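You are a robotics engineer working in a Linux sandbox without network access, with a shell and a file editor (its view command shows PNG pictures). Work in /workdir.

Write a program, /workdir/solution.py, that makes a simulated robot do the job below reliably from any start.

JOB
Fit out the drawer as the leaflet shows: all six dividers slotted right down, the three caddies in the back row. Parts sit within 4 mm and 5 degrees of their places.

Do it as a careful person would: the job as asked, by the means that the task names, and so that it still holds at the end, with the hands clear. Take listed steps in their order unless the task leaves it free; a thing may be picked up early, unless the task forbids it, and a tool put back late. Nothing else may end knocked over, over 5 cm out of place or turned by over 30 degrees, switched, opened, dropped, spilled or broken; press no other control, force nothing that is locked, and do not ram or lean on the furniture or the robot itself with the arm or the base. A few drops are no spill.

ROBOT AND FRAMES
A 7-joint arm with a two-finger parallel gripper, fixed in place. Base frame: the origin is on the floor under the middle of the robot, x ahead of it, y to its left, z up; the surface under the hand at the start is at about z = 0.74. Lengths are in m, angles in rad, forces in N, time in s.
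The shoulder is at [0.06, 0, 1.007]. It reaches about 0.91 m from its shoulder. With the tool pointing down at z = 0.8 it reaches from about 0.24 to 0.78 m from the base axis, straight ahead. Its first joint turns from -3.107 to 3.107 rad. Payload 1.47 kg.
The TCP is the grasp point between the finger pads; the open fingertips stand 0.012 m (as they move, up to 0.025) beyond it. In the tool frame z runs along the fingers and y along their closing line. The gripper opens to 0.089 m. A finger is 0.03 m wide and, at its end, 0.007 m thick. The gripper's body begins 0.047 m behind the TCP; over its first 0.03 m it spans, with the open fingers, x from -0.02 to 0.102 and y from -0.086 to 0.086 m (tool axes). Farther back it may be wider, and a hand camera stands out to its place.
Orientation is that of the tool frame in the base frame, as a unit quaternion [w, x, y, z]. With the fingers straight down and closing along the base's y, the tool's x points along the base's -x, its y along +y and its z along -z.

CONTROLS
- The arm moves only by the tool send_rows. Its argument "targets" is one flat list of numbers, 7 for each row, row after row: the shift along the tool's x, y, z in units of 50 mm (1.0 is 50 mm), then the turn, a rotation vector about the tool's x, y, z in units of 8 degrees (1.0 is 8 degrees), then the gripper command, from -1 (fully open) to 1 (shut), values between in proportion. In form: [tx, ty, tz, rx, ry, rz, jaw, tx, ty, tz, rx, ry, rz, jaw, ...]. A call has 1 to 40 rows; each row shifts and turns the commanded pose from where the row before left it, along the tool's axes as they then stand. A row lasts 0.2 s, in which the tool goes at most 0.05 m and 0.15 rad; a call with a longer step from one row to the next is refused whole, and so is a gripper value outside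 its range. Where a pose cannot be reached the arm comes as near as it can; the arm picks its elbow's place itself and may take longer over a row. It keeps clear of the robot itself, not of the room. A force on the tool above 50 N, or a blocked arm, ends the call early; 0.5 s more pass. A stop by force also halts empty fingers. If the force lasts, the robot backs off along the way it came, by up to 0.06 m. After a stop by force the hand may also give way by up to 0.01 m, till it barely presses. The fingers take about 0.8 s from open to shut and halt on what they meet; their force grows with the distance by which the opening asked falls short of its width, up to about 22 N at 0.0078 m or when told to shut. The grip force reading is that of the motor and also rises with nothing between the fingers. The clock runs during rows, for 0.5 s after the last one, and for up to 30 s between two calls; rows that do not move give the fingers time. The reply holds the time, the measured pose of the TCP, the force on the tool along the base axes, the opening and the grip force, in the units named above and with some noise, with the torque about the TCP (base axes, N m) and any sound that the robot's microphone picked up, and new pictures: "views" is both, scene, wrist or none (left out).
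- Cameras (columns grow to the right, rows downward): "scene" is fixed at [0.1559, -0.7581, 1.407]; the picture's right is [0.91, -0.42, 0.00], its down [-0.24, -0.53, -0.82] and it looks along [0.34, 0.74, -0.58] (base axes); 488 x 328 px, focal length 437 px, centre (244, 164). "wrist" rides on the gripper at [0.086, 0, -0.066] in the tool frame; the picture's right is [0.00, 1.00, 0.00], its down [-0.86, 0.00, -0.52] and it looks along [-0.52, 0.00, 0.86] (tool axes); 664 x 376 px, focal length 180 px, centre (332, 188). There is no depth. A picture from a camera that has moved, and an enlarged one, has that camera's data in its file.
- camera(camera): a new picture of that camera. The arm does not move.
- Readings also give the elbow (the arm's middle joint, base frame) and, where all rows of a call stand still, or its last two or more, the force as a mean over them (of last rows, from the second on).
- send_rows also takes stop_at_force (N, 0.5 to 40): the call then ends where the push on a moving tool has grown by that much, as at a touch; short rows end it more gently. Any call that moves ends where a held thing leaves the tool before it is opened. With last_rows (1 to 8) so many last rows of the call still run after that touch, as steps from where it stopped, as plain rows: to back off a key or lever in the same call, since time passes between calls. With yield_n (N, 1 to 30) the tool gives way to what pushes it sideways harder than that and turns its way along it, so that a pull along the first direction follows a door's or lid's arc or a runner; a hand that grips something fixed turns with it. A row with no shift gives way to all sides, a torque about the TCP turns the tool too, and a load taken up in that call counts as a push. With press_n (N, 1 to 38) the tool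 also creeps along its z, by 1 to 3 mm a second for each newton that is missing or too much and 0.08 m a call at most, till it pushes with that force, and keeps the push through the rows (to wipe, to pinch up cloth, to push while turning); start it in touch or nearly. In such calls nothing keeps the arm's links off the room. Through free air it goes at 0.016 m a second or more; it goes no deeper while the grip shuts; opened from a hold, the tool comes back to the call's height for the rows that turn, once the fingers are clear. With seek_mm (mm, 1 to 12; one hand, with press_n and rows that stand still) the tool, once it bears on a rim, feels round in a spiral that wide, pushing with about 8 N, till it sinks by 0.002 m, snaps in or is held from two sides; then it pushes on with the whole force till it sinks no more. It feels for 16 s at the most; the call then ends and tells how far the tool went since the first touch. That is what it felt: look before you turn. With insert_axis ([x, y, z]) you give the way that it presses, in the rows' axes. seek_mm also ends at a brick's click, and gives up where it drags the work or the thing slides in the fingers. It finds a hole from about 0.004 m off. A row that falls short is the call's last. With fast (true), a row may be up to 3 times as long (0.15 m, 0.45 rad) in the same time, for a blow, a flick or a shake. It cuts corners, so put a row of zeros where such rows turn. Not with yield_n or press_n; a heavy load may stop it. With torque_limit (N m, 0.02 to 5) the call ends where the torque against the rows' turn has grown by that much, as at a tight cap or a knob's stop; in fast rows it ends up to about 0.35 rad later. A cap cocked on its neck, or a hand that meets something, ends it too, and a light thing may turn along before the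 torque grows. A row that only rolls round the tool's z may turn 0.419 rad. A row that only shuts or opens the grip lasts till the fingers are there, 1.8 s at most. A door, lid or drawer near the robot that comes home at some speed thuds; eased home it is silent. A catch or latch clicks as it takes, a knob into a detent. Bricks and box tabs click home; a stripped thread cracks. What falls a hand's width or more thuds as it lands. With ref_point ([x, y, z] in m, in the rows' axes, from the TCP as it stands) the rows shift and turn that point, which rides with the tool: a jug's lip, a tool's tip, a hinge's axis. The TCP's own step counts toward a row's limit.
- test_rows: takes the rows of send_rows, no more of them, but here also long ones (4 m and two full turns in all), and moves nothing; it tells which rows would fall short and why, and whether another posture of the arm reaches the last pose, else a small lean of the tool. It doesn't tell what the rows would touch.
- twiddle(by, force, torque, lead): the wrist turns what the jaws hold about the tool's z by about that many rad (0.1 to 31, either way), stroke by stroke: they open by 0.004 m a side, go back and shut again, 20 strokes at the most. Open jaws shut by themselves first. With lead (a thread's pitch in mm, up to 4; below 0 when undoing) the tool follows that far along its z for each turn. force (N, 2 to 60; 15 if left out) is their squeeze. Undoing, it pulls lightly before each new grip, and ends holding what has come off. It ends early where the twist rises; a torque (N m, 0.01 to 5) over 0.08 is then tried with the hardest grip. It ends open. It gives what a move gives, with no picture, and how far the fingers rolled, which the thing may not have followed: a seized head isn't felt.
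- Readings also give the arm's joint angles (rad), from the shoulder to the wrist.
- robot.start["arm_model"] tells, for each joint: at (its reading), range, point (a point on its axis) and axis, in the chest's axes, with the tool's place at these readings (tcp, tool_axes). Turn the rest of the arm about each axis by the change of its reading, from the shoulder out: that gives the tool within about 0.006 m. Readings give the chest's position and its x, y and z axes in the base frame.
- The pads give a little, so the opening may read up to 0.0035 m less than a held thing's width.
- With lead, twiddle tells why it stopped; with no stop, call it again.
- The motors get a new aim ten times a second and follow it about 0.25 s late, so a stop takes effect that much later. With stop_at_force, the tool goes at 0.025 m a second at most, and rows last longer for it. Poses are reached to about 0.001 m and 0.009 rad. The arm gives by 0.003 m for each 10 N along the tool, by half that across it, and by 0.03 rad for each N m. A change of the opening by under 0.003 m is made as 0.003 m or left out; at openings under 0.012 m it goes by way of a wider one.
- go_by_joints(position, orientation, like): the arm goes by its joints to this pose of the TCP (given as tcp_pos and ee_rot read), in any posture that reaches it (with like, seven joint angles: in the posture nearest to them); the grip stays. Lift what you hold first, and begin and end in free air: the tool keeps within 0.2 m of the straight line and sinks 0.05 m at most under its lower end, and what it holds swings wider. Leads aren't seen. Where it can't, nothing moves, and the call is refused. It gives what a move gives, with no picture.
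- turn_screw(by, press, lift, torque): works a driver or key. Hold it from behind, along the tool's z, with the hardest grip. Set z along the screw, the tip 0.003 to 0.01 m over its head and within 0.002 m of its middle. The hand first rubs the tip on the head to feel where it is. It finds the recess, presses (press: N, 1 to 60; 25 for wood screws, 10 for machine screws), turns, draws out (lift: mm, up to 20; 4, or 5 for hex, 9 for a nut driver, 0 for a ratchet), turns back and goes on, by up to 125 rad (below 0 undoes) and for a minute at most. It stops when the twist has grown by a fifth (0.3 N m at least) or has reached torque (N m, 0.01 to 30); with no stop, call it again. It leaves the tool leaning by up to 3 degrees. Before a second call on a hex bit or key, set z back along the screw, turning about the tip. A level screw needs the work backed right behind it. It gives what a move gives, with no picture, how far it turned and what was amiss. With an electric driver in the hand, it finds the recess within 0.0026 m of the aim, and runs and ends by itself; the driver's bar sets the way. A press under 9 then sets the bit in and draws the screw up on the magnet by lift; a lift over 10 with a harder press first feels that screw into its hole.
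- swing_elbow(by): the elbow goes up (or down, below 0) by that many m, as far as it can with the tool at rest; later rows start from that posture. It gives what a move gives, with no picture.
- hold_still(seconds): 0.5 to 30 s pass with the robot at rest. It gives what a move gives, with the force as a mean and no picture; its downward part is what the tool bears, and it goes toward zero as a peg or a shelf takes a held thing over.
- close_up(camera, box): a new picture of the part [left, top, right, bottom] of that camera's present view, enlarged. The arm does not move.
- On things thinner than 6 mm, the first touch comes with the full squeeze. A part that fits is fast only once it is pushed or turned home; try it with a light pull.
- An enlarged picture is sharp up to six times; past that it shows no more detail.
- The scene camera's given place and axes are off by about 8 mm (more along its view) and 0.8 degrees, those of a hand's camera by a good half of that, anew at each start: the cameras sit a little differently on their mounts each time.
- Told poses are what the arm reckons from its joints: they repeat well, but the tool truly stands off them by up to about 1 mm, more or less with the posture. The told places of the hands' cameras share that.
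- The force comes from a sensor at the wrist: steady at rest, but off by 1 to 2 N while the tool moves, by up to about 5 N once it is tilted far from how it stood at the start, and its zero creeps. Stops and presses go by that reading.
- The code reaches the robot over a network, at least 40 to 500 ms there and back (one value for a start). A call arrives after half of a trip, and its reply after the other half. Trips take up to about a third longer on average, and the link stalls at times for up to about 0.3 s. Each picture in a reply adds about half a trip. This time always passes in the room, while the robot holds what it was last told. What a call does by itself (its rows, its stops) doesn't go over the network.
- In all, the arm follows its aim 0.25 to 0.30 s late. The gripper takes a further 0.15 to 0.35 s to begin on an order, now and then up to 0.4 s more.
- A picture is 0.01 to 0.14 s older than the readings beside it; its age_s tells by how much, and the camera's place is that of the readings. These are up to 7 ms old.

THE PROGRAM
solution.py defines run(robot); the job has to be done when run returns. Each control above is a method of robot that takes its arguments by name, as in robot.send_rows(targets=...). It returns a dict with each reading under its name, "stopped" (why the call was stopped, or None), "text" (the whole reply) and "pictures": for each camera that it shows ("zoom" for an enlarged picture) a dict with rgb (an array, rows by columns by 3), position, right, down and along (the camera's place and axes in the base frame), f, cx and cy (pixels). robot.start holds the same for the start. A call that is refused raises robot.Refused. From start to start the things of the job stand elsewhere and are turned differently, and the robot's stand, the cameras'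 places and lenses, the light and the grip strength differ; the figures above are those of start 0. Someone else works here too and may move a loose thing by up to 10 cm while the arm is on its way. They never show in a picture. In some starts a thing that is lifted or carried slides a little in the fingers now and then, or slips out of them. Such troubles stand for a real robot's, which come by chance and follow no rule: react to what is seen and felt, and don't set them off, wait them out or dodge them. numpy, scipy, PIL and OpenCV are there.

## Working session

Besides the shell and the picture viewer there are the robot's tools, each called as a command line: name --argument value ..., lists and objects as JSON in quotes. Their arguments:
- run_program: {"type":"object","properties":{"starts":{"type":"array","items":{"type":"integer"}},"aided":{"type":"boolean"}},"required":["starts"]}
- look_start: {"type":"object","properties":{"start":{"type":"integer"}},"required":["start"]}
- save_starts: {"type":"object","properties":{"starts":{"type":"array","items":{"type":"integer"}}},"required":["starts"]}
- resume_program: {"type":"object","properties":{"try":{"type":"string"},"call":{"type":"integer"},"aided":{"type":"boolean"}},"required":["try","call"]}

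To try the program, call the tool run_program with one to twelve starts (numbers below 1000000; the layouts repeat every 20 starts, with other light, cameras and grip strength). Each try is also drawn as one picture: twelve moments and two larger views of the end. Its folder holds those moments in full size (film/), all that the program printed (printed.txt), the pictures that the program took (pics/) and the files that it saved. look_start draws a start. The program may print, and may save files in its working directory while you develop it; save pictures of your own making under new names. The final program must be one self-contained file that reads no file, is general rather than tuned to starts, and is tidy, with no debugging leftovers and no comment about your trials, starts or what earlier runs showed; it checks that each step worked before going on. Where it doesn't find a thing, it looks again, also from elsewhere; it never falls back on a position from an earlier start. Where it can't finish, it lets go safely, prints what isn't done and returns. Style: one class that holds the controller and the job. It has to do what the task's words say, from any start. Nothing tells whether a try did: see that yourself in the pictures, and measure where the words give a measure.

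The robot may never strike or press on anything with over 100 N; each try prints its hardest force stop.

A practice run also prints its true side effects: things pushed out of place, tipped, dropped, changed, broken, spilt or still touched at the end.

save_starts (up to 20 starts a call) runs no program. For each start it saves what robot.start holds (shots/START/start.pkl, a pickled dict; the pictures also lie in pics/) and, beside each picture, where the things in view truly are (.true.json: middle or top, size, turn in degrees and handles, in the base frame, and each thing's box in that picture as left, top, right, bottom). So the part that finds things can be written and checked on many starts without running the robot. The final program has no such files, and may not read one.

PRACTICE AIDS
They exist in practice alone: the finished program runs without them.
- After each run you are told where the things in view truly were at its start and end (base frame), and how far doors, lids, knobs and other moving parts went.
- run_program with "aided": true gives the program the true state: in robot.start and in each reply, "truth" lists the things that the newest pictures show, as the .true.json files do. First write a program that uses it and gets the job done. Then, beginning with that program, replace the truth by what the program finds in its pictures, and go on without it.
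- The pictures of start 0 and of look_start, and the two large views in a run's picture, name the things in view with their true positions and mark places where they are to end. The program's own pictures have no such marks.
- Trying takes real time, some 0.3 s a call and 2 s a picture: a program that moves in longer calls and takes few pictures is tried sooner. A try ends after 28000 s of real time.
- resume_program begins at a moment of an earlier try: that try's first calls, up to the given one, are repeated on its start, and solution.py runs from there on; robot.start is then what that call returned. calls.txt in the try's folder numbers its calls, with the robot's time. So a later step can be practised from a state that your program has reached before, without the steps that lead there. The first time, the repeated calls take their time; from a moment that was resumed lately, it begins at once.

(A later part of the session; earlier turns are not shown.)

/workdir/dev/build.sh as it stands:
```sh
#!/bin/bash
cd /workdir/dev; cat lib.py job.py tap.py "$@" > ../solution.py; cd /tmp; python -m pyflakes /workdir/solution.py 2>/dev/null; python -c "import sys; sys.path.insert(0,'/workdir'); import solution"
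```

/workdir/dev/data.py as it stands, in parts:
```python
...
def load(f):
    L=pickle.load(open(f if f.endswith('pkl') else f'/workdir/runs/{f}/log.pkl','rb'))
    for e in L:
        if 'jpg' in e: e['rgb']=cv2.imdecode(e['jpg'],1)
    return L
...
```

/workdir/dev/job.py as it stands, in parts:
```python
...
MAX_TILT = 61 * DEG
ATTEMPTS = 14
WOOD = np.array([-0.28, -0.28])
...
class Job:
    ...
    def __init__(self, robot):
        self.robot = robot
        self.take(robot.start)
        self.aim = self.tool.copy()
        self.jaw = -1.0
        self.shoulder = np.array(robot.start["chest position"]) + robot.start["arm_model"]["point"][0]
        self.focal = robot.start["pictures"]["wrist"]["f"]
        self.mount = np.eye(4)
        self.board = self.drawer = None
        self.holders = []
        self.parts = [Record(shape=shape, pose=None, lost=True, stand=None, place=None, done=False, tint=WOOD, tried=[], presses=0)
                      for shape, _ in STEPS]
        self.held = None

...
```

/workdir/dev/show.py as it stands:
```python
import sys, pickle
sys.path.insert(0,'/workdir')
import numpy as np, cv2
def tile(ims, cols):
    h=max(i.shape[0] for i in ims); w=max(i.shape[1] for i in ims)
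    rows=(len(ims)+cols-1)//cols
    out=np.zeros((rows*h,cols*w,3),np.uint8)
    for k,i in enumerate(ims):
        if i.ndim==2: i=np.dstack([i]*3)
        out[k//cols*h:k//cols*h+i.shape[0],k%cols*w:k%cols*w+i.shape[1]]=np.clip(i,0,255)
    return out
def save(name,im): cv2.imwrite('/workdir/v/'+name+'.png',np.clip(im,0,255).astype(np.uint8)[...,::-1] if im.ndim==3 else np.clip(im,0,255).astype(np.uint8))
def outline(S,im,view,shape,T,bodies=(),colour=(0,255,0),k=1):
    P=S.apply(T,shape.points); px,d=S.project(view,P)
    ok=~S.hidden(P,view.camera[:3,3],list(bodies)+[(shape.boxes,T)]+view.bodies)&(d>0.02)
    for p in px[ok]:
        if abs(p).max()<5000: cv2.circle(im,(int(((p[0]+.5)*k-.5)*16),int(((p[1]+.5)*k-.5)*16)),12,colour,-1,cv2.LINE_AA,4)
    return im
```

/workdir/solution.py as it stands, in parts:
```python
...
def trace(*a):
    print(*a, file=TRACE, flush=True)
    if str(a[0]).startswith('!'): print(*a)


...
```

run_program --starts '[21,22,27,29,3,9,13,17]' --aided true

```text
start 21: the program ran to its end; ended at 594 s after 386 calls; force stops 0; side effects: none; picture: runs/030_start21/film.png
truly, at the start (base frame, m): long divider middle [0.267, 0.511, 0.777], turned 45.0 degrees; long divider middle [0.295, 0.483, 0.777], turned 45.0 degrees; full-width divider middle [0.324, 0.454, 0.777], turned 45.0 degrees; middle divider middle [0.59, 0.188, 0.777], turned 45.0 degrees; short divider middle [0.562, 0.11, 0.777], turned 45.0 degrees; short divider middle [0.668, 0.216, 0.777], turned 45.0 degrees; oak caddy middle [0.575, 0.039, 0.788], turned 45.0 degrees; oak caddy middle [0.657, 0.121, 0.788], turned 45.0 degrees; oak caddy middle [0.739, 0.203, 0.788], turned 45.0 degrees; grooved drawer middle [0.451,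 0.317, 0.788], turned -45.0 degrees; parts board middle [0.467, 0.311, 0.751], turned -45.0 degrees
truly, at the end (base frame, m): long divider middle [0.498, 0.298, 0.783], turned -135.0 degrees; long divider middle [0.432, 0.364, 0.783], turned 45.0 degrees; full-width divider middle [0.506, 0.372, 0.783], turned -45.0 degrees; middle divider middle [0.432, 0.363, 0.783], turned -45.0 degrees; short divider middle [0.358, 0.356, 0.783], turned -45.0 degrees; short divider middle [0.489, 0.225, 0.783], turned 135.0 degrees; oak caddy middle [0.595, 0.328, 0.794], turned 135.0 degrees; oak caddy middle [0.528, 0.395, 0.794], turned 135.0 degrees; oak caddy middle [0.462, 0.46, 0.794], turned 135.0 degrees; grooved drawer middle [0.451, 0.318, 0.788], turned -45.0 degrees; parts board middle [0.467, 0.311, 0.751], turned -45.0 degrees; drawer leaflet middle [0.833, 0.503, 0.873], turned -48.0 degrees; orange t-shirt middle [0.789, 0.018, 0.759], its own corners (two of the hem, then the upper outer ends) [[0.807, 0.101, 0.742], [0.828, 0.107, 0.742], [0.851, 0.009, 0.741], [0.868, 0.029, 0.742]], the middle of its top edge [0.729, -0.057, 0.761], 23% lying open
! trouble 113.8 long divider stopped in row 5: the held thing left the tool; the commanded pose is now the me
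! trouble 332.7 short divider the short divider slid in the fingers
! entry failed caddy 464.1 57
! entry failed caddy 522.7 58
All six dividers and three caddies are in their places.
! end: calls 386 pics 138 time 593.4 cpu 37

start 22: the program ran to its end; ended at 555 s after 361 calls; force stops 0; side effects: none; picture: runs/030_start22/film.png
truly, at the start (base frame, m): long divider middle [0.196, 0.582, 0.777], turned 45.0 degrees; long divider middle [0.224, 0.553, 0.777], turned 45.0 degrees; full-width divider middle [0.253, 0.525, 0.777], turned 45.0 degrees; middle divider middle [0.519, 0.259, 0.777], turned 45.0 degrees; short divider middle [0.491, 0.181, 0.777], turned 45.0 degrees; short divider middle [0.597, 0.287, 0.777], turned 45.0 degrees; oak caddy middle [0.504, 0.11, 0.788], turned 45.0 degrees; oak caddy middle [0.586, 0.192, 0.788], turned 45.0 degrees; oak caddy middle [0.668, 0.274, 0.788], turned 45.0 degrees; grooved drawer middle [0.38, 0.388, 0.788], turned -45.0 degrees; parts board middle [0.396, 0.382, 0.751], turned -45.0 degrees
truly, at the end (base frame, m): long divider middle [0.427, 0.368, 0.783], turned 45.0 degrees; long divider middle [0.361, 0.435, 0.783], turned 45.0 degrees; full-width divider middle [0.435, 0.443, 0.783], turned 135.0 degrees; middle divider middle [0.361, 0.434, 0.783], turned -45.0 degrees; short divider middle [0.287, 0.426, 0.783], turned -45.0 degrees; short divider middle [0.418, 0.295, 0.783], turned 135.0 degrees; oak caddy middle [0.524, 0.398, 0.794], turned 135.0 degrees; oak caddy middle [0.457, 0.465, 0.794], turned 135.0 degrees; oak caddy middle [0.391, 0.532, 0.794], turned 135.0 degrees; grooved drawer middle [0.38, 0.389, 0.788], turned -45.0 degrees; parts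 board middle [0.396, 0.382, 0.751], turned -45.0 degrees; drawer leaflet middle [0.624, 0.631, 0.873], turned -36.0 degrees; orange t-shirt middle [0.718, 0.089, 0.759], its own corners (two of the hem, then the upper outer ends) [[0.736, 0.172, 0.742], [0.757, 0.178, 0.742], [0.78, 0.08, 0.741], [0.797, 0.1, 0.742]], the middle of its top edge [0.658, 0.014, 0.761], 23% lying open
All six dividers and three caddies are in their places.
! end: calls 361 pics 128 time 554.8 cpu 31

start 27: the program ran to its end; ended at 688 s after 383 calls; force stops 0; side effects: none; picture: runs/030_start27/film.png
truly, at the start (base frame, m): long divider middle [0.337, 0.511, 0.777], turned 45.0 degrees; long divider middle [0.366, 0.483, 0.777], turned 45.0 degrees; full-width divider middle [0.394, 0.454, 0.777], turned 45.0 degrees; middle divider middle [0.661, 0.188, 0.777], turned 45.0 degrees; short divider middle [0.632, 0.11, 0.777], turned 45.0 degrees; short divider middle [0.738, 0.216, 0.777], turned 45.0 degrees; oak caddy middle [0.645, 0.04, 0.788], turned 45.0 degrees; oak caddy middle [0.727, 0.122, 0.788], turned 45.0 degrees; oak caddy middle [0.809, 0.204, 0.788], turned 45.0 degrees; grooved drawer middle [0.522, 0.318, 0.788], turned -45.0 degrees; parts board middle [0.537, 0.311, 0.751], turned -45.0 degrees
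truly, at the end (base frame, m): long divider middle [0.568, 0.298, 0.783], turned 45.0 degrees; long divider middle [0.502, 0.364, 0.783], turned 45.0 degrees; full-width divider middle [0.576, 0.372, 0.783], turned -45.0 degrees; middle divider middle [0.503, 0.363, 0.783], turned -45.0 degrees; short divider middle [0.429, 0.356, 0.783], turned -45.0 degrees; short divider middle [0.559, 0.225, 0.783], turned 135.0 degrees; oak caddy middle [0.645, 0.04, 0.788], turned 45.0 degrees; oak caddy middle [0.727, 0.122, 0.788], turned 45.0 degrees; oak caddy middle [0.502, 0.364, 0.85], turned 135.0 degrees; grooved drawer middle [0.522, 0.318, 0.788], turned -45.0 degrees; parts board middle [0.537, 0.311, 0.751], turned -45.0 degrees; orange t-shirt middle [0.242, 0.635, 0.757], its own corners (two of the hem, then the upper outer ends) [[0.183, 0.518, 0.742], [0.133, 0.511, 0.742], [0.16, 0.656, 0.741], [0.139, 0.637, 0.741]], the middle of its top edge [0.336, 0.7, 0.742], 25% lying open; drawer leaflet middle [0.846, 0.59, 0.873], turned -42.0 degrees
! trouble 78.2 long divider the long divider slid in the fingers
! trouble 214.3 full-width divider stopped in row 3: the held thing left the tool; the commanded pose is now the me
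! trouble 572.2 caddy the drawer can't be made out
! trouble 591.2 caddy the arm fell short
! trouble 599.0 caddy the arm fell short
! trouble 606.8 caddy the arm fell short
! trouble 614.6 caddy the arm fell short
! trouble 622.5 caddy the arm fell short
! trouble 630.5 caddy the arm fell short
! trouble 638.5 caddy the arm fell short
! trouble 646.6 caddy the arm fell short
! trouble 654.9 caddy the arm fell short
! trouble 662.9 caddy the arm fell short
! trouble 670.7 caddy the arm fell short
! trouble 678.5 caddy the arm fell short
! trouble 686.5 caddy the arm fell short
Stopped: the caddy could not be put in: the arm fell short. Not put in: caddy, caddy, caddy.
! end: calls 383 pics 127 time 687.7 cpu 36

start 29: the program ran to its end; ended at 541 s after 308 calls; force stops 0; side effects: none; picture: runs/030_start29/film.png
truly, at the start (base frame, m): long divider middle [0.45, 0.222, 0.777], turned 0.0 degrees; long divider middle [0.45, 0.182, 0.777], turned 0.0 degrees; full-width divider middle [0.45, 0.143, 0.777], turned 0.0 degrees; middle divider middle [0.45, -0.234, 0.777], turned 0.0 degrees; short divider middle [0.375, -0.269, 0.777], turned 0.0 degrees; short divider middle [0.525, -0.27, 0.777], turned 0.0 degrees; oak caddy middle [0.334, -0.328, 0.788], turned 0.0 degrees; oak caddy middle [0.45, -0.329, 0.788], turned 0.0 degrees; oak caddy middle [0.566, -0.329, 0.788], turned 0.0 degrees; grooved drawer middle [0.444, -0.045, 0.788], turned -90.0 degrees; parts board middle [0.45, -0.06, 0.751], turned -90.0 degrees; drawer leaflet middle [0.783, -0.153, 0.873], turned -81.0 degrees; orange t-shirt middle [0.47, -0.495, 0.759], its own corners (two of the hem, then the upper outer ends) [[0.542, -0.449, 0.742], [0.561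, -0.46, 0.742], [0.508, -0.545, 0.741], [0.534, -0.543, 0.742]], the middle of its top edge [0.375, -0.506, 0.761], 23% lying open
truly, at the end (base frame, m): long divider middle [0.462, -0.092, 0.783], turned 0.0 degrees; long divider middle [0.462, 0.002, 0.783], turned 0.0 degrees; full-width divider middle [0.52, -0.045, 0.783], turned -90.0 degrees; middle divider middle [0.462, 0.001, 0.783], turned -90.0 degrees; short divider middle [0.404, 0.048, 0.783], turned -90.0 degrees; short divider middle [0.404, -0.137, 0.783], turned 90.0 degrees; oak caddy middle [0.552, -0.139, 0.794], turned 90.0 degrees; oak caddy middle [0.553, -0.046, 0.794], turned 90.0 degrees; oak caddy middle [0.553, 0.048, 0.794], turned 90.0 degrees; grooved drawer middle [0.444, -0.045, 0.788], turned -90.0 degrees; parts board middle [0.45, -0.06, 0.751], turned -90.0 degrees; drawer leaflet middle [0.783, -0.153, 0.873], turned -81.0 degrees; orange t-shirt middle [0.47, -0.495, 0.759], its own corners (two of the hem, then the upper outer ends) [[0.542, -0.449, 0.742], [0.561, -0.46, 0.742], [0.508, -0.545, 0.741], [0.534, -0.543, 0.742]], the middle of its top edge [0.375, -0.506, 0.761], 23% lying open
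All six dividers and three caddies are in their places.
! end: calls 308 pics 111 time 540.5 cpu 23

start 3: the program ran to its end; ended at 509 s after 344 calls; force stops 0; side effects: none; picture: runs/030_start3/film.png
truly, at the start (base frame, m): long divider middle [0.161, 0.617, 0.777], turned 45.0 degrees; long divider middle [0.189, 0.589, 0.777], turned 45.0 degrees; full-width divider middle [0.217, 0.56, 0.777], turned 45.0 degrees; middle divider middle [0.484, 0.294, 0.777], turned 45.0 degrees; short divider middle [0.456, 0.216, 0.777], turned 45.0 degrees; short divider middle [0.562, 0.322, 0.777], turned 45.0 degrees; oak caddy middle [0.468, 0.145, 0.788], turned 45.0 degrees; oak caddy middle [0.55, 0.228, 0.788], turned 45.0 degrees; oak caddy middle [0.632, 0.31, 0.788], turned 45.0 degrees; grooved drawer middle [0.345, 0.424, 0.788], turned -45.0 degrees; orange t-shirt middle [0.683, 0.124, 0.759], its own corners (two of the hem, then the upper outer ends) [[0.701, 0.207, 0.742], [0.722, 0.213, 0.742], [0.744, 0.115, 0.741], [0.761, 0.135, 0.742]], the middle of its top edge [0.623, 0.049, 0.761], 23% lying open
truly, at the end (base frame, m): long divider middle [0.391, 0.404, 0.783], turned 45.0 degrees; long divider middle [0.325, 0.471, 0.783], turned 45.0 degrees; full-width divider middle [0.399, 0.478, 0.783], turned 135.0 degrees; middle divider middle [0.326, 0.47, 0.783], turned -45.0 degrees; short divider middle [0.251, 0.462, 0.783], turned -45.0 degrees; short divider middle [0.382, 0.331, 0.783], turned 135.0 degrees; oak caddy middle [0.488, 0.434, 0.794], turned 135.0 degrees; oak caddy middle [0.421, 0.501, 0.794], turned 135.0 degrees; oak caddy middle [0.355, 0.568, 0.794], turned 135.0 degrees; grooved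 drawer middle [0.345, 0.424, 0.788], turned -45.0 degrees; parts board middle [0.36, 0.417, 0.751], turned -45.0 degrees; drawer leaflet middle [0.622, 0.637, 0.873], turned -39.0 degrees; orange t-shirt middle [0.683, 0.124, 0.759], its own corners (two of the hem, then the upper outer ends) [[0.701, 0.207, 0.742], [0.722, 0.213, 0.742], [0.744, 0.115, 0.741], [0.761, 0.135, 0.742]], the middle of its top edge [0.623, 0.049, 0.761], 23% lying open
! trouble 112.3 long divider the long divider slid in the fingers
! trouble 329.8 short divider the short divider slid in the fingers
All six dividers and three caddies are in their places.
! end: calls 344 pics 121 time 509.2 cpu 24

start 9: the program ran to its end; ended at 550 s after 329 calls; force stops 0; side effects: none; picture: runs/030_start9/film.png
truly, at the start (base frame, m): long divider middle [0.45, 0.222, 0.777], turned 0.0 degrees; long divider middle [0.45, 0.182, 0.777], turned 0.0 degrees; full-width divider middle [0.45, 0.142, 0.777], turned 0.0 degrees; middle divider middle [0.45, -0.235, 0.777], turned 0.0 degrees; short divider middle [0.375, -0.27, 0.777], turned 0.0 degrees; short divider middle [0.525, -0.27, 0.777], turned 0.0 degrees; oak caddy middle [0.334, -0.329, 0.788], turned 0.0 degrees; oak caddy middle [0.45, -0.329, 0.788], turned 0.0 degrees; oak caddy middle [0.566, -0.329, 0.788], turned 0.0 degrees; orange t-shirt middle [0.47, -0.495, 0.759], its own corners (two of the hem, then the upper outer ends) [[0.542, -0.449, 0.742], [0.561, -0.46, 0.742], [0.508, -0.545, 0.741], [0.534, -0.543, 0.742]], the middle of its top edge [0.375, -0.506, 0.761], 23% lying open; grooved drawer middle [0.443, -0.045, 0.788], turned -90.0 degrees; parts board middle [0.45, -0.06,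 0.751], turned -90.0 degrees
truly, at the end (base frame, m): long divider middle [0.462, -0.092, 0.783], turned 0.0 degrees; long divider middle [0.462, 0.002, 0.783], turned 0.0 degrees; full-width divider middle [0.52, -0.045, 0.783], turned -90.0 degrees; middle divider middle [0.462, 0.001, 0.783], turned -90.0 degrees; short divider middle [0.404, 0.048, 0.783], turned -90.0 degrees; short divider middle [0.404, -0.137, 0.783], turned 90.0 degrees; oak caddy middle [0.552, -0.138, 0.794], turned 90.0 degrees; oak caddy middle [0.552, -0.045, 0.794], turned 90.0 degrees; oak caddy middle [0.552, 0.049, 0.794], turned 90.0 degrees; grooved drawer middle [0.444, -0.045, 0.788], turned -90.0 degrees; parts board middle [0.45, -0.06, 0.751], turned -90.0 degrees; drawer leaflet middle [0.783, -0.154, 0.873], turned -81.0 degrees; orange t-shirt middle [0.47, -0.495, 0.759], its own corners (two of the hem, then the upper outer ends) [[0.542, -0.449, 0.742], [0.561, -0.46, 0.742], [0.508, -0.545, 0.741], [0.534, -0.543, 0.742]], the middle of its top edge [0.375, -0.506, 0.761], 23% lying open
! trouble 347.3 short divider the short divider slid in the fingers
All six dividers and three caddies are in their places.
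! end: calls 329 pics 118 time 549.3 cpu 25

start 13: the program ran to its end; ended at 501 s after 307 calls; force stops 0; side effects: none; picture: runs/030_start13/film.png
truly, at the start (base frame, m): long divider middle [0.45, 0.222, 0.777], turned 0.0 degrees; long divider middle [0.45, 0.182, 0.777], turned 0.0 degrees; full-width divider middle [0.45, 0.143, 0.777], turned 0.0 degrees; middle divider middle [0.45, -0.234, 0.777], turned 0.0 degrees; short divider middle [0.375, -0.269, 0.777], turned 0.0 degrees; short divider middle [0.525, -0.27, 0.777], turned 0.0 degrees; oak caddy middle [0.334, -0.328, 0.788], turned 0.0 degrees; oak caddy middle [0.45, -0.329, 0.788], turned 0.0 degrees; oak caddy middle [0.566, -0.329, 0.788], turned 0.0 degrees; orange t-shirt middle [0.47, -0.495, 0.759], its own corners (two of the hem, then the upper outer ends) [[0.542, -0.449, 0.742], [0.561, -0.46, 0.742], [0.508, -0.545, 0.741], [0.534, -0.543, 0.742]], the middle of its top edge [0.375, -0.506, 0.761], 23% lying open; grooved drawer middle [0.444, -0.045, 0.788], turned -90.0 degrees; parts board middle [0.45, -0.06, 0.751], turned -90.0 degrees
truly, at the end (base frame, m): long divider middle [0.463, -0.091, 0.783], turned 0.0 degrees; long divider middle [0.462, 0.002, 0.783], turned 0.0 degrees; full-width divider middle [0.521, -0.044, 0.783], turned -90.0 degrees; middle divider middle [0.463, 0.001, 0.783], turned -90.0 degrees; short divider middle [0.405, 0.048, 0.783], turned -90.0 degrees; short divider middle [0.405, -0.137, 0.783], turned 90.0 degrees; oak caddy middle [0.553, -0.138, 0.794], turned 90.0 degrees; oak caddy middle [0.553, -0.044, 0.794], turned 90.0 degrees; oak caddy middle [0.553, 0.049, 0.794], turned 90.0 degrees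; grooved drawer middle [0.444, -0.044, 0.788], turned -90.0 degrees; parts board middle [0.45, -0.06, 0.751], turned -90.0 degrees; drawer leaflet middle [0.799, -0.191, 0.873], turned -83.0 degrees; orange t-shirt middle [0.47, -0.495, 0.759], its own corners (two of the hem, then the upper outer ends) [[0.542, -0.449, 0.742], [0.561, -0.46, 0.742], [0.508, -0.545, 0.741], [0.534, -0.543, 0.742]], the middle of its top edge [0.375, -0.506, 0.761], 23% lying open
All six dividers and three caddies are in their places.
! end: calls 307 pics 111 time 500.6 cpu 24

start 17: the program ran to its end; ended at 530 s after 308 calls; force stops 0; side effects: none; picture: runs/030_start17/film.png
truly, at the start (base frame, m): long divider middle [0.161, 0.546, 0.777], turned 45.0 degrees; long divider middle [0.189, 0.518, 0.777], turned 45.0 degrees; full-width divider middle [0.217, 0.49, 0.777], turned 45.0 degrees; middle divider middle [0.484, 0.223, 0.777], turned 45.0 degrees; short divider middle [0.456, 0.145, 0.777], turned 45.0 degrees; short divider middle [0.562, 0.252, 0.777], turned 45.0 degrees; oak caddy middle [0.468, 0.075, 0.788], turned 45.0 degrees; oak caddy middle [0.55, 0.157, 0.788], turned 45.0 degrees; oak caddy middle [0.632, 0.239, 0.788], turned 45.0 degrees; grooved drawer middle [0.345, 0.353, 0.788], turned -45.0 degrees; parts board middle [0.36, 0.347, 0.751], turned -45.0 degrees
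truly, at the end (base frame, m): long divider middle [0.392, 0.334, 0.783], turned 45.0 degrees; long divider middle [0.325, 0.4, 0.783], turned 45.0 degrees; full-width divider middle [0.4, 0.408, 0.783], turned 135.0 degrees; middle divider middle [0.326, 0.399, 0.783], turned -45.0 degrees; short divider middle [0.252, 0.391, 0.783], turned -45.0 degrees; short divider middle [0.383, 0.26, 0.783], turned 135.0 degrees; oak caddy middle [0.489, 0.364, 0.794], turned 135.0 degrees; oak caddy middle [0.422, 0.431, 0.794], turned 135.0 degrees; oak caddy middle [0.356, 0.497, 0.794], turned 135.0 degrees; grooved drawer middle [0.345, 0.353, 0.788], turned -45.0 degrees; parts board middle [0.361, 0.347, 0.751], turned -45.0 degrees; drawer leaflet middle [0.565, 0.634, 0.873], turned -43.0 degrees; orange t-shirt middle [0.683, 0.053, 0.759], its own corners (two of the hem, then the upper outer ends) [[0.701, 0.136, 0.742], [0.722, 0.142, 0.742], [0.744, 0.045, 0.741], [0.761, 0.065, 0.742]], the middle of its top edge [0.623, -0.022, 0.761], 23% lying open
All six dividers and three caddies are in their places.
! end: calls 308 pics 111 time 529.4 cpu 22
```

```bash
cd /workdir; tail -n 60 runs/030_start27/trace.txt | cut -c1-220 | head -50; echo; tail -n 75 runs/030_start27/calls.txt | cut -c1-200 | head -50
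```

```text
  inspect [ 0.04 -0.16  0.51 -0.22  0.39  0.26] 0.97 384 at [ 0.   46.2  62.12] tilt 0
  home? [89.74 47.89 56.19]
  plan caddy 0 [ 0.  0. 73.] lean 0
! trouble 599.0 caddy the arm fell short
    drawer [ 0.46  0.35 -0.2  -0.19  0.17 -0.34] 0.93 172 [0.19 0.15 0.33]
  inspect [-0.11  0.27  0.13 -0.47  2.24 -0.06] 0.86 340 at [-0.43 46.34 61.92] tilt 0
  home? [90.08 47.75 55.94]
  plan caddy 0 [ 0.  0. 73.] lean 0
! trouble 606.8 caddy the arm fell short
    drawer [ 0.05  0.19 -0.22  0.2  -0.08 -0.41] 0.92 169 [0.19 0.14 0.32]
  inspect [ 0.09 -0.27  0.05  0.09 -2.44 -0.18] 0.95 378 at [ 0.08 46.26 61.97] tilt 0
  home? [89.68 47.83 56.06]
  plan caddy 0 [ 0.  0. 73.] lean 0
! trouble 614.6 caddy the arm fell short
    drawer [ 0.27  0.24 -0.73 -0.    0.25 -0.04] 0.92 168 [0.19 0.15 0.32]
  inspect [ 0.05 -0.05 -0.3   0.49  1.25 -0.33] 0.96 381 at [-0.09 46.14 62.19] tilt 0
  home? [89.77 47.94 56.24]
  plan caddy 0 [ 0.  0. 73.] lean 0
! trouble 622.5 caddy the arm fell short
    drawer [ 0.21  0.25 -0.39 -0.05  0.04 -0.03] 0.92 169 [0.19 0.14 0.32]
  inspect [-0.04  0.16  0.07 -0.17 -1.02  0.68] 0.94 373 at [-0.06 46.29 61.93] tilt 0
  home? [89.81 47.81 56.  ]
  plan caddy 0 [ 0.  0. 73.] lean 0
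! trouble 630.5 caddy the arm fell short
    drawer [ 0.02  0.31 -0.72  0.1   0.04 -0.39] 0.92 170 [0.18 0.14 0.32]
  inspect [ 0.03 -0.1  -0.18  0.47 -0.13 -0.67] 0.96 384 at [ 0.14 46.13 62.07] tilt 0
  home? [89.6  47.97 56.16]
  plan caddy 0 [ 0.  0. 73.] lean 0
! trouble 638.5 caddy the arm fell short
    drawer [ 0.21  0.19 -0.43  0.04  0.21 -0.31] 0.92 169 [0.19 0.14 0.32]
  inspect [-0.06 -0.01  0.21 -0.54  0.29  0.48] 0.96 380 at [-0.12 46.25 61.99] tilt 0
  home? [89.87 47.85 56.06]
  plan caddy 0 [ 0.  0. 73.] lean 0
! trouble 646.6 caddy the arm fell short
    drawer [-0.11  0.1  -0.61  0.19  0.09 -0.44] 0.93 170 [0.18 0.14 0.32]
  inspect [-0.04 -0.12 -0.09  0.64 -0.18 -0.33] 0.96 380 at [ 0.16 46.22 62.08] tilt 0
  home? [89.59 47.88 56.17]
  plan caddy 0 [ 0.  0. 73.] lean 0
! trouble 654.9 caddy the arm fell short
    drawer [ 0.12  0.27 -0.25  0.24 -0.19 -0.45] 0.93 170 [0.18 0.14 0.32]
  inspect [ 0.15  0.27  0.17 -0.64 -0.11 -0.04] 0.96 378 at [ 0.1  46.32 61.89] tilt 0
  home? [89.64 47.76 55.96]
  plan caddy 0 [ 0.  0. 73.] lean 0
! trouble 662.9 caddy the arm fell short
    drawer [ 0.02  0.29 -0.47  0.04  0.03 -0.45] 0.92 166 [0.19 0.14 0.32]
  inspect [-0.12 -0.06 -0.1   0.45  0.1  -0.47] 0.98 391 at [ 0.07 46.23 62.01] tilt 0
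  home? [89.65 47.86 56.1 ]
  plan caddy 0 [ 0.  0. 73.] lean 0
! trouble 670.7 caddy the arm fell short
    drawer [ 0.11  0.08 -0.48 -0.01 -0.01 -0.21] 0.93 172 [0.19 0.14 0.32]

309 589.4 s send_rows
310 591.2 s send_rows
311 593.1 s send_rows
312 593.5 s close_up
313 595.6 s send_rows
314 595.9 s close_up
315 597.3 s send_rows
316 599.0 s send_rows
317 601.0 s send_rows
318 601.3 s close_up
319 603.3 s send_rows
320 603.8 s close_up
321 605.1 s send_rows
322 606.8 s send_rows
323 608.8 s send_rows
324 609.1 s close_up
325 611.2 s send_rows
326 611.5 s close_up
327 612.9 s send_rows
328 614.6 s send_rows
329 616.6 s send_rows
330 616.9 s close_up
331 619.0 s send_rows
332 619.3 s close_up
333 620.8 s send_rows
334 622.5 s send_rows
335 624.5 s send_rows
336 624.8 s close_up
337 626.9 s send_rows
338 627.2 s close_up
339 628.6 s send_rows
340 630.5 s send_rows
341 632.5 s send_rows
342 632.8 s close_up
343 634.8 s send_rows
344 635.2 s close_up
345 636.5 s send_rows
346 638.5 s send_rows
347 640.4 s send_rows
348 640.9 s close_up
349 642.9 s send_rows
350 643.3 s close_up
351 644.7 s send_rows
352 646.6 s send_rows
353 648.8 s send_rows
354 649.2 s close_up
355 651.3 s send_rows
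356 651.7 s close_up
357 653.0 s send_rows
358 654.9 s send_rows
```

```bash
cd /workdir; grep -n -B12 -A12 "entry failed" runs/030_start21/trace.txt | cut -c1-200 | head -70; cat dev/pics.py
```

```text
162-  home? [ 84.87 448.05   5.72]
163-  plan caddy 23 [ 0.  0. 73.] lean 20
164-    grip 0.3 0.97 [ 0.25  0.16 38.8 ]
165-    grip 0.2 0.97 [ 0.12  0.63 38.91]
166-    drawer [-0.01 -0.11 -0.11 -0.07 -0.32 -0.77] 0.97 405 [0.13 0.22 0.3 ]
167-    grip 0.3 1.00 [ 0.36  0.05 38.8 ]
168-    drawer [-0.12 -0.27 -0.34 -0.38 -0.51 -0.54] 0.96 331 [0.14 0.23 0.28]
169-    above    A [ 1.28 -0.16 63.22] B [ 1.28 -0.28 63.36] F [ 0.07 -0.21 -0.2 ] T [0.05 0.05 0.01]
170-   stop 294 462.4 MAIN/do_step/insert/feel/move stopped in row 38: the force on the tool changed by as much  []
171-    wiggled  A [-0.01  0.05 57.93] B [-0.01  0.03 58.06] F [-1.2   0.78  1.7 ] T [0.06 0.06 0.02]
172-   stop 295 464.1 MAIN/do_step/insert/feel/move stopped in row 6: the force on the tool changed by as much a []
173-    failed   A [-0.28 -0.25 56.88] B [-0.28 -0.36 56.92] F [-0.35 -0.35 -0.3 ] T [0.04 0.04 0.01]
174:! entry failed caddy 464.1 57
175-    grip 0.2 0.98 [ 0.65  1.04 39.1 ]
176-    grip 0.3 0.96 [ 0.96  0.62 38.8 ]
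177-    drawer [-0.1   0.2   0.07 -0.07 -0.49 -1.1 ] 0.96 411 [0.13 0.23 0.3 ]
178-    grip 0.3 0.99 [ 0.16  0.77 39.01]
179-    drawer [-0.23 -0.07 -0.04 -0.04 -0.3  -0.9 ] 0.94 324 [0.14 0.23 0.28]
180-    above    A [-0.84 -1.07 63.64] B [-0.84 -1.09 63.74] F [ 0.21 -0.35 -0.3 ] T [0.05 0.06 0.01]
181-    wiggled  A [-0.04 -1.1  53.97] B [-0.05 -1.15 53.62] F [ 0.   -0.28 -0.3 ] T [ 0.06  0.04 -0.  ]
182-    entered  A [-1.34 -0.77 50.25] B [-1.34 -0.8  49.94] F [ 0.21 -0.35 -0.2 ] T [0.05 0.06 0.01]
183-    grip 0.4 0.99 [ 0.51  0.95 39.2 ]
184-    down     A [-0.75 -0.64 -0.41] B [-0.75 -0.64 -0.6 ] F [-1.34 -0.64  4.2 ] T [0.01 0.04 0.01]
185-    drawer [-0.   -0.08 -0.3  -0.08  0.25 -0.13] 0.99 238 [0.11 0.13 0.32]
186-  inspect [  1.71  -0.44   0.25  -0.89 -13.64  -1.02] 0.81 303 at [90.3  92.86  6.05] tilt 1
--
190-  home? [172.04 354.3    5.75]
191-  plan caddy 3 [ 0.  0. 73.] lean 0
192-    grip 0.5 0.97 [ 0.08  0.24 38.62]
193-    grip 0.5 0.96 [-0.19  0.85 38.82]
194-    drawer [ 0.13 -0.15 -0.29  0.07 -0.69 -0.37] 0.98 629 [0.12 0.08 0.11]
195-    grip 0.5 0.97 [ 0.11  0.62 38.12]
196-    drawer [ 0.37 -0.16 -0.16 -0.19 -0.93 -0.52] 0.98 554 [0.12 0.1  0.11]
197-    above    A [ 0.32 -0.28 63.  ] B [ 0.31 -0.02 63.07] F [ 0.07 -0.49 -0.5 ] T [ 0.07  0.01 -0.  ]
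198-   stop 335 520.8 MAIN/do_step/insert/feel/move stopped in row 37: the force on the tool changed by as much  []
199-    wiggled  A [-0.42 -0.11 58.18] B [-0.42 -0.33 58.29] F [-1.27  0.42  1.8 ] T [0.12 0.06 0.02]
200-   stop 336 522.7 MAIN/do_step/insert/feel/move stopped in row 6: the force on the tool changed by as much a []
201-    failed   A [-0.75 -0.76 57.86] B [-0.75 -0.98 57.82] F [-0.92 -0.64  0.5 ] T [0.08 0.08 0.04]
202:! entry failed caddy 522.7 58
203-    grip 0.5 0.95 [ 0.82  0.72 38.72]
204-    grip 0.6 0.97 [ 0.72  0.91 38.63]
205-    drawer [ 0.15  0.11 -0.07  0.04 -0.45 -1.1 ] 0.98 620 [0.12 0.08 0.11]
206-    grip 0.5 0.97 [ 0.41  0.87 38.02]
207-    drawer [ 0.37  0.   -0.35 -0.17 -0.68 -0.01] 0.98 557 [0.12 0.1  0.11]
208-    above    A [-1.11 -0.13 62.59] B [-1.11 -0.03 62.52] F [ 0.21 -0.35 -0.5 ] T [0.06 0.04 0.01]
209-    wiggled  A [-0.83 -0.07 52.74] B [-0.83  0.03 52.57] F [-0.14 -0.28 -0.4 ] T [0.06 0.04 0.01]
210-    entered  A [-0.91 -0.2  50.29] B [-0.91 -0.1  50.22] F [ 0.07 -0.35 -0.4 ] T [0.05 0.02 0.01]
211-    grip 0.3 0.89 [ 0.56  1.44 38.32]
212-    down     A [-0.8   0.03  0.01] B [-0.8   0.12  0.09] F [-2.11  0.14  4.5 ] T [ 0.02  0.01 -0.03]
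213-    drawer [ 0.05  9.5  -1.51 -0.07 -0.51 -0.5 ] 0.96 196 [0.14 0.97 0.64]
214-  inspect [ 1.35 -0.05 -0.18  0.01 -2.57  0.44] 0.93 365 at [90.05  0.02  5.87] tilt 0
"""pics.py run sel... : tile pictures by index (negative from end) or by call range a:b"""
from data import *
ims=[]
for arg in sys.argv[1:]:
    if not (arg[0].isdigit() and '_' in arg):
        if ':' in arg:
            a,b=map(int,arg.split(':')); es=[e for e in L if a<=e['call']<=b]
        else: es=[L[int(arg)]]
        for e in es:
            im=cv2.imdecode(e['jpg'],1).copy(); cv2.putText(im,'%s c%d %s'%(run[-7:],e['call'],e['tag'][-28:]),(4,14),0,0.45,(255,255,0),1); ims.append(im)
    else:
        run=arg; L=pickle.load(open(f'/workdir/runs/{arg}/log.pkl','rb'))
save('a',tile(ims,3 if len(ims)!=4 else 2))
```

```bash
cd /workdir; grep -n -B22 -A10 "can't be made" runs/030_start27/trace.txt | cut -c1-200; sed -n 285,312p runs/030_start27/calls.txt; cd dev; python pics.py 030_start27 288:304
```

```text
152-    drawer [ 0.05 -0.46  0.13  0.66  0.61 -1.67] 0.89 701 [0.05 0.09 0.11]
153-    grip 0.4 0.95 [ 1.04  0.17 27.67]
154-    drawer [-0.04 -1.    0.05  1.18  0.67 -1.02] 0.92 476 [0.05 0.13 0.11]
155-    above    A [ 1.73 -0.73 63.39] B [ 1.68 -0.83 66.25] F [-0.14  0.14 -0.2 ] T [-0.04 -0.01 -0.02]
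156-    first    A [ 1.19 -0.11 56.42] B [ 1.15 -0.28 59.22] F [-0.92  1.2   0.4 ] T [ 0.04 -0.04 -0.06]
157-   stop 275 526.6 MAIN/do_step/insert/move stopped in row 10: the force on the tool changed by as much  []
158-    pushed   A [-0.18  0.01 56.6 ] B [-0.23 -0.34 59.65] F [ 0.92  0.36 -0.  ] T [-0.02 -0.06 -0.02]
159-    wiggled  A [ 0.41  0.14 55.2 ] B [ 0.41  0.56 55.45] F [-0.28  1.13  0.2 ] T [-0.03 -0.01 -0.07]
160-    entered  A [ 0.19  0.36 49.7 ] B [ 0.19  0.78 49.95] F [-0.57  0.71  0.2 ] T [-0.01 -0.06 -0.03]
161-    grip 0.4 0.95 [ 0.54 -0.12 28.29]
162-    down     A [ 0.5   0.59 -0.1 ] B [0.5  1.01 0.15] F [-0.35  4.02  6.71] T [ 0.01 -0.04 -0.11]
163-    drawer [-0.02 -0.62 -0.01 -0.19 -2.41 -0.32] 0.89 333 [0.08 0.08 0.19]
164-  inspect [ 0.14 -1.03  0.01 -1.17  6.03 -2.3 ] 0.99 146 at [-57.85 -92.4    6.15] tilt 0
165-  home? [0.42 0.35 0.26]
166-    drawer [-0.02 -0.62  0.   -0.   -0.   -0.31] 0.00 0 [10. 10.  3.]
167-  inspect [ 0.15 -0.46 -0.46 -4.24  0.57  0.01] 0.96 361 at [ 104.01 -283.7    -0.66] tilt 0
168-  home? [ 85.08 447.97   6.97]
169-  plan caddy 92 [ 0.  0. 73.] lean 45
170-    grip 0.3 0.98 [ 0.27  0.02 38.89]
171-    grip 0.1 1.00 [-0.71  0.29 39.39]
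172-    drawer [-0.37  4.19  3.5  -0.19 -0.25 -1.07] 0.92 273 [0.16 0.71 0.76]
173-    drawer [-0.57  5.98  5.3  -0.09 -0.18 -0.87] 0.91 272 [0.17 0.92 0.95]
174:! trouble 572.2 caddy the drawer can't be made out
175-   stop 302 579.3 MAIN/do_step/put_down/move stopped in row 12: the force on the tool changed by as much  []
176-    set down [ 0.35 -0.07 -1.01] 0.006 [0.4, -0.1, 0.0]
177-    drawer [ 0.06  0.66 -1.24 -0.09 -0.04 -0.12] 0.92 169 [0.21 0.15 0.33]
178-  inspect [ 0.27  0.21 -1.08  0.53 -0.35  3.17] 0.96 384 at [ 0.06 45.94 62.31] tilt 0
179-  home? [89.69 48.16 56.4 ]
180-  plan caddy 0 [ 0.  0. 73.] lean 0
181-! trouble 591.2 caddy the arm fell short
182-    drawer [ 0.16  0.23 -0.54 -0.02 -0.02 -0.1 ] 0.91 167 [0.19 0.14 0.32]
183-  inspect [ 0.04 -0.16  0.51 -0.22  0.39  0.26] 0.97 384 at [ 0.   46.2  62.12] tilt 0
184-  home? [89.74 47.89 56.19]
285 546.5 s close_up
286 553.6 s send_rows
287 554.0 s close_up
288 555.9 s send_rows
289 556.2 s close_up
290 557.5 s send_rows
291 560.1 s send_rows
292 562.8 s send_rows
293 564.3 s send_rows
294 564.6 s close_up
295 566.3 s send_rows
296 568.0 s send_rows
297 568.3 s close_up
298 572.2 s send_rows
299 572.5 s close_up
300 573.0 s camera
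301 576.0 s send_rows
302 579.3 s send_rows
303 580.8 s send_rows
304 582.3 s send_rows
305 585.2 s send_rows
306 585.5 s close_up
307 587.6 s send_rows
308 587.9 s close_up
309 589.4 s send_rows
310 591.2 s send_rows
311 593.1 s send_rows
312 593.5 s close_up
```

View /workdir/v/a.png

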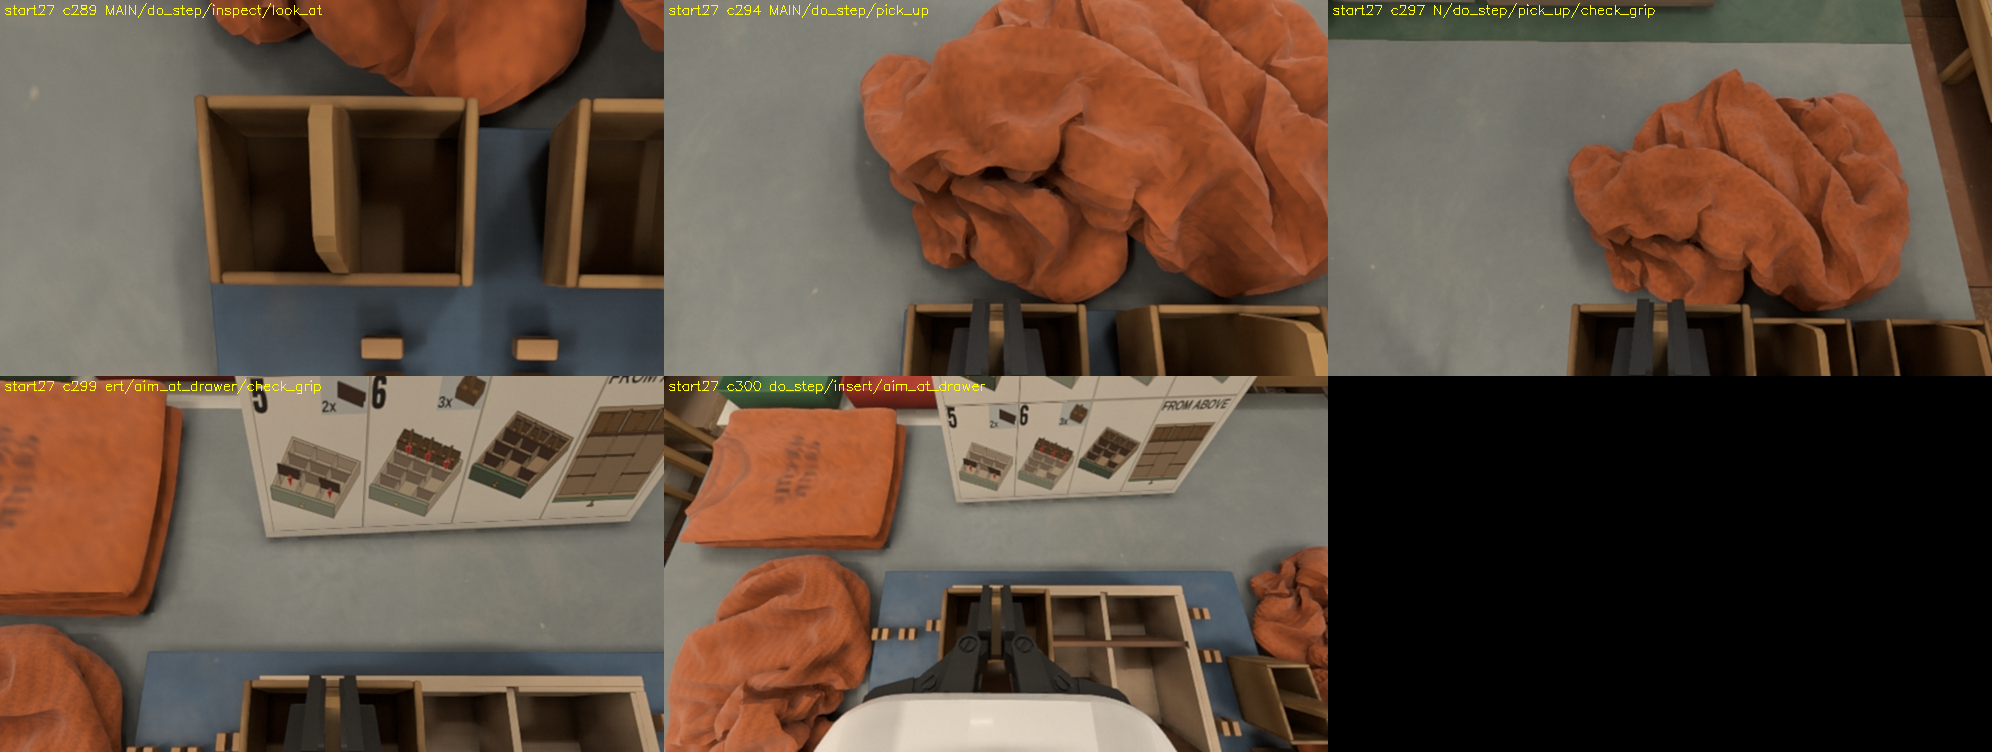

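```bash
cd /workdir/dev; python - <<'E'
import re
s=open('job.py').read()
s=s.replace("""            self.aim = self.tool.copy()
            raise RuntimeError(self.reply["stopped"] or "the arm fell short")""","""            arrived and trace('! short', miss * 1000, self.reply['text'][:900]) #dbg
            self.aim = self.tool.copy()
            raise RuntimeError(self.reply["stopped"] or "the arm fell short")""")
s=s.replace("ATTEMPTS = 14","ATTEMPTS = 14")
open('job.py','w').write(s)
E
python state.py 030_start27 308 1; sed -i 's/^ATTEMPTS = 14/ATTEMPTS = 1/' ../solution.py
```

```text
resume at call 308
```

resume_program --try "030_start27" --call 308 --aided true

```text
start 27: the program ran to its end; ended at 598 s after 7 calls; force stops 0; side effects: none; picture: runs/031_start27/film.png
truly, at the start (base frame, m): long divider middle [0.337, 0.511, 0.777], turned 45.0 degrees; long divider middle [0.366, 0.483, 0.777], turned 45.0 degrees; full-width divider middle [0.394, 0.454, 0.777], turned 45.0 degrees; middle divider middle [0.661, 0.188, 0.777], turned 45.0 degrees; short divider middle [0.632, 0.11, 0.777], turned 45.0 degrees; short divider middle [0.738, 0.216, 0.777], turned 45.0 degrees; oak caddy middle [0.645, 0.04, 0.788], turned 45.0 degrees; oak caddy middle [0.727, 0.122, 0.788], turned 45.0 degrees; oak caddy middle [0.809, 0.204, 0.788], turned 45.0 degrees; grooved drawer middle [0.522, 0.318, 0.788], turned -45.0 degrees; parts board middle [0.537, 0.311, 0.751], turned -45.0 degrees
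truly, at the end (base frame, m): long divider middle [0.568, 0.298, 0.783], turned 45.0 degrees; long divider middle [0.502, 0.364, 0.783], turned 45.0 degrees; full-width divider middle [0.576, 0.372, 0.783], turned -45.0 degrees; middle divider middle [0.503, 0.363, 0.783], turned -45.0 degrees; short divider middle [0.429, 0.356, 0.783], turned -45.0 degrees; short divider middle [0.559, 0.225, 0.783], turned 135.0 degrees; oak caddy middle [0.645, 0.04, 0.788], turned 45.0 degrees; oak caddy middle [0.727, 0.122, 0.788], turned 45.0 degrees; oak caddy middle [0.502, 0.364, 0.85], turned 135.0 degrees; grooved drawer middle [0.522, 0.318, 0.788], turned -45.0 degrees; parts board middle [0.537, 0.311, 0.751], turned -45.0 degrees; orange t-shirt middle [0.242, 0.635, 0.757], its own corners (two of the hem, then the upper outer ends) [[0.183, 0.518, 0.742], [0.133, 0.511, 0.742], [0.16, 0.656, 0.741], [0.139, 0.637, 0.741]], the middle of its top edge [0.336, 0.7, 0.742], 25% lying open; drawer leaflet middle [0.846, 0.59, 0.873], turned -42.0 degrees
! short [-12.66 -12.42 -34.77   0.7   75.     2.72] time: 597.8
tcp_pos: [0.4849, 0.3636, 0.9633]
ee_rot: [-0.016, 0.923, 0.382, 0.036]
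force: [-0.1, -0.3, 0.1]
wrist_torque: [0.07, -0.02, -0.01]
opening: 0.0179
grasp_force: 0.0
joint angles: [0.857, 1.101, -0.89, 0.475, -2.342, -1.642, 2.85]
elbow: [0.2719, 0.1819, 1.1101]
out of reach, approached as far as the arm can: row 4 (row 4: joint 6 at its end (1 is at the shoulder); short by 0.018 m and 0.07 rad)
joints allow a turn about the tool's z of: [0.175, -5.934]
chest position: [-0.0001, 0.0003, 1.007]
chest axes: [[1.0, -0.0001, 0.0], [0.0001, 1.0, 0.0], [0.0, 0.0, 1.0]]
! trouble 597.8 caddy the arm fell short
Stopped the caddy could not be put in: the arm fell short
! end: calls 7 pics 2 time 597.8 cpu 0
```

```bash
cd /workdir/dev; cat t18.py; cat data.py; python - <<'E'
import pickle
s=pickle.load(open('/workdir/shots/0/start.pkl','rb'))
print(s['arm_model'])
E
```

```text
from data import *
BY={s.name:s for s in S.SHAPES}
MM=S.MM
def fd(views,D,bodies,z=0,spread=S.SLIDING,reaches=(1.5*MM,MM,0.7*MM)):
    g=S.snap(views,S.DRAWER,D,bodies,{0:S.span(0.006,MM),1:S.span(0.006,MM),2:S.span(z,MM)},np.eye(4))
    return S.fit(views,S.DRAWER,g,bodies,spread,reaches)
for run in sys.argv[1:]:
    L=load(run); print(run); n=0
    for i,e in enumerate(L):
        if e['tag'].endswith('insert') and e['held'] and i<165:
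            views=[view(e),view(L[i-1])]
            held=(BY[e['held'][0]].boxes,e['tool']@e['held'][1])
            parts=[(BY[n].boxes,p) for n,p in e['parts'] if p is not None and abs((S.inverse(e['drawer'])@p)[1,3])<0.12]
            D=e['drawer']; D0=L[20]['drawer']
            b=fd(views,D,parts+[held]); c=fd(views,D,parts+[held],0.003); d=fd(views,D,parts+[held],0.003,(0.01,0.01,0.003,0.005,0.005,0.05))
            f=lambda r:'%5.1f %5.1f %5.1f %4.1f %4.1f %5.1f s%.2f'%(*(S.untwist(S.inverse(D0)@r.pose)*1000),r.support)
            print(i,e['held'][0][:5],f(b),'|',f(c),'|',f(d))
import sys; sys.path.insert(0,'/workdir/dev')
import pickle, json, glob, time, numpy as np, cv2
import lib as S
from show import *
np.set_printoptions(precision=2,suppress=True,linewidth=170)
CAMERA_IN_TOOL = S.pose((0.0863, 0, -0.066)) @ S.pose(turn=(0, -0.5439, 0)) @ S.pose(turn=(0, 0, np.pi / 2))
def view(e,mount=None,hand=True,opening=None):
    told=np.eye(4); told[:3,:3]=S.Rotation.from_matrix(np.array([e[k] for k in ('right','down','along')]).T).as_matrix(); told[:3,3]=e['position']
    if mount is None: mount=e.get('mount',np.eye(4))
    tool=told@S.inverse(CAMERA_IN_TOOL)
    return S.Record(rgb=e['rgb'],image=cv2.GaussianBlur(e['rgb'].astype('f4'),(0,0),0.7),told=told,tool=tool,camera=told@mount,focal=e['f'],centre=np.array([e['cx'],e['cy']])-.5,
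        bodies=[(S.hand_boxes(e.get('opening',opening)),tool)] if hand else [])
def true_drawer(truth):
    T={t['name']:t for t in truth}
    if 'grooved drawer' in T:
        f=T['grooved drawer']; return S.upright((*f['centre'][:2],0.749),f['yaw']*S.DEG+np.pi/2)@S.pose((0.0175,0,0))
    f=T['full-width divider']; return S.upright((*f['centre'][:2],0.749),f['yaw']*S.DEG)@S.pose((0.012,-0.187,0))
def load(f):
    L=pickle.load(open(f if f.endswith('pkl') else f'/workdir/runs/{f}/log.pkl','rb'))
    for e in L:
        if 'jpg' in e: e['rgb']=cv2.imdecode(e['jpg'],1)
    return L
SH={'long divider':S.LONG,'full-width divider':S.FULL,'middle divider':S.MIDDLE,'short divider':S.SHORT,'oak caddy':S.CADDY}
def true_parts(truth):
    return [(SH[t['name']],S.upright((*t['centre'][:2],0.749),t['yaw']*S.DEG+(t['name']=='oak caddy')*np.pi/2)) for t in truth if t['name'] in SH]
{'at': [-0.67858, -0.3194, 0.15603, 2.13471, 0.05061, 1.3254, 2.59914], 'range': [[-3.05433, 3.05433], [-2.02458, 2.05949], [-3.05433, 3.05433], [-0.05236, 3.15905], [-3.05433, 3.05433], [-1.65806, 3.10669], [-3.05433, 3.05433]], 'point': [[0.06, 0.0, 0.0], [0.06, 0.0, 0.0], [-0.0116, 0.0577, 0.2782], [0.0318, 0.0332, 0.2945], [0.3345, -0.1447, 0.2855], [0.3345, -0.1447, 0.2855], [0.3993, -0.1838, 0.1883]], 'axis': [[0.0, 0.0, 1.0], [0.6277, 0.7784, 0.0], [-0.2444, 0.1971, 0.9494], [0.5052, 0.8616, -0.0488], [0.8302, -0.5006, -0.2454], [0.5165, 0.8563, 0.0003], [-0.002, 0.0016, -1.0]], 'slides': [False, False, False, False, False, False, False], 'tcp': [0.399, -0.1836, 0.0385], 'tool_axes': [[-1.0, 0.0003, 0.002], [0.0003, 1.0, 0.0016], [-0.002, 0.0016, -1.0]]}
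```

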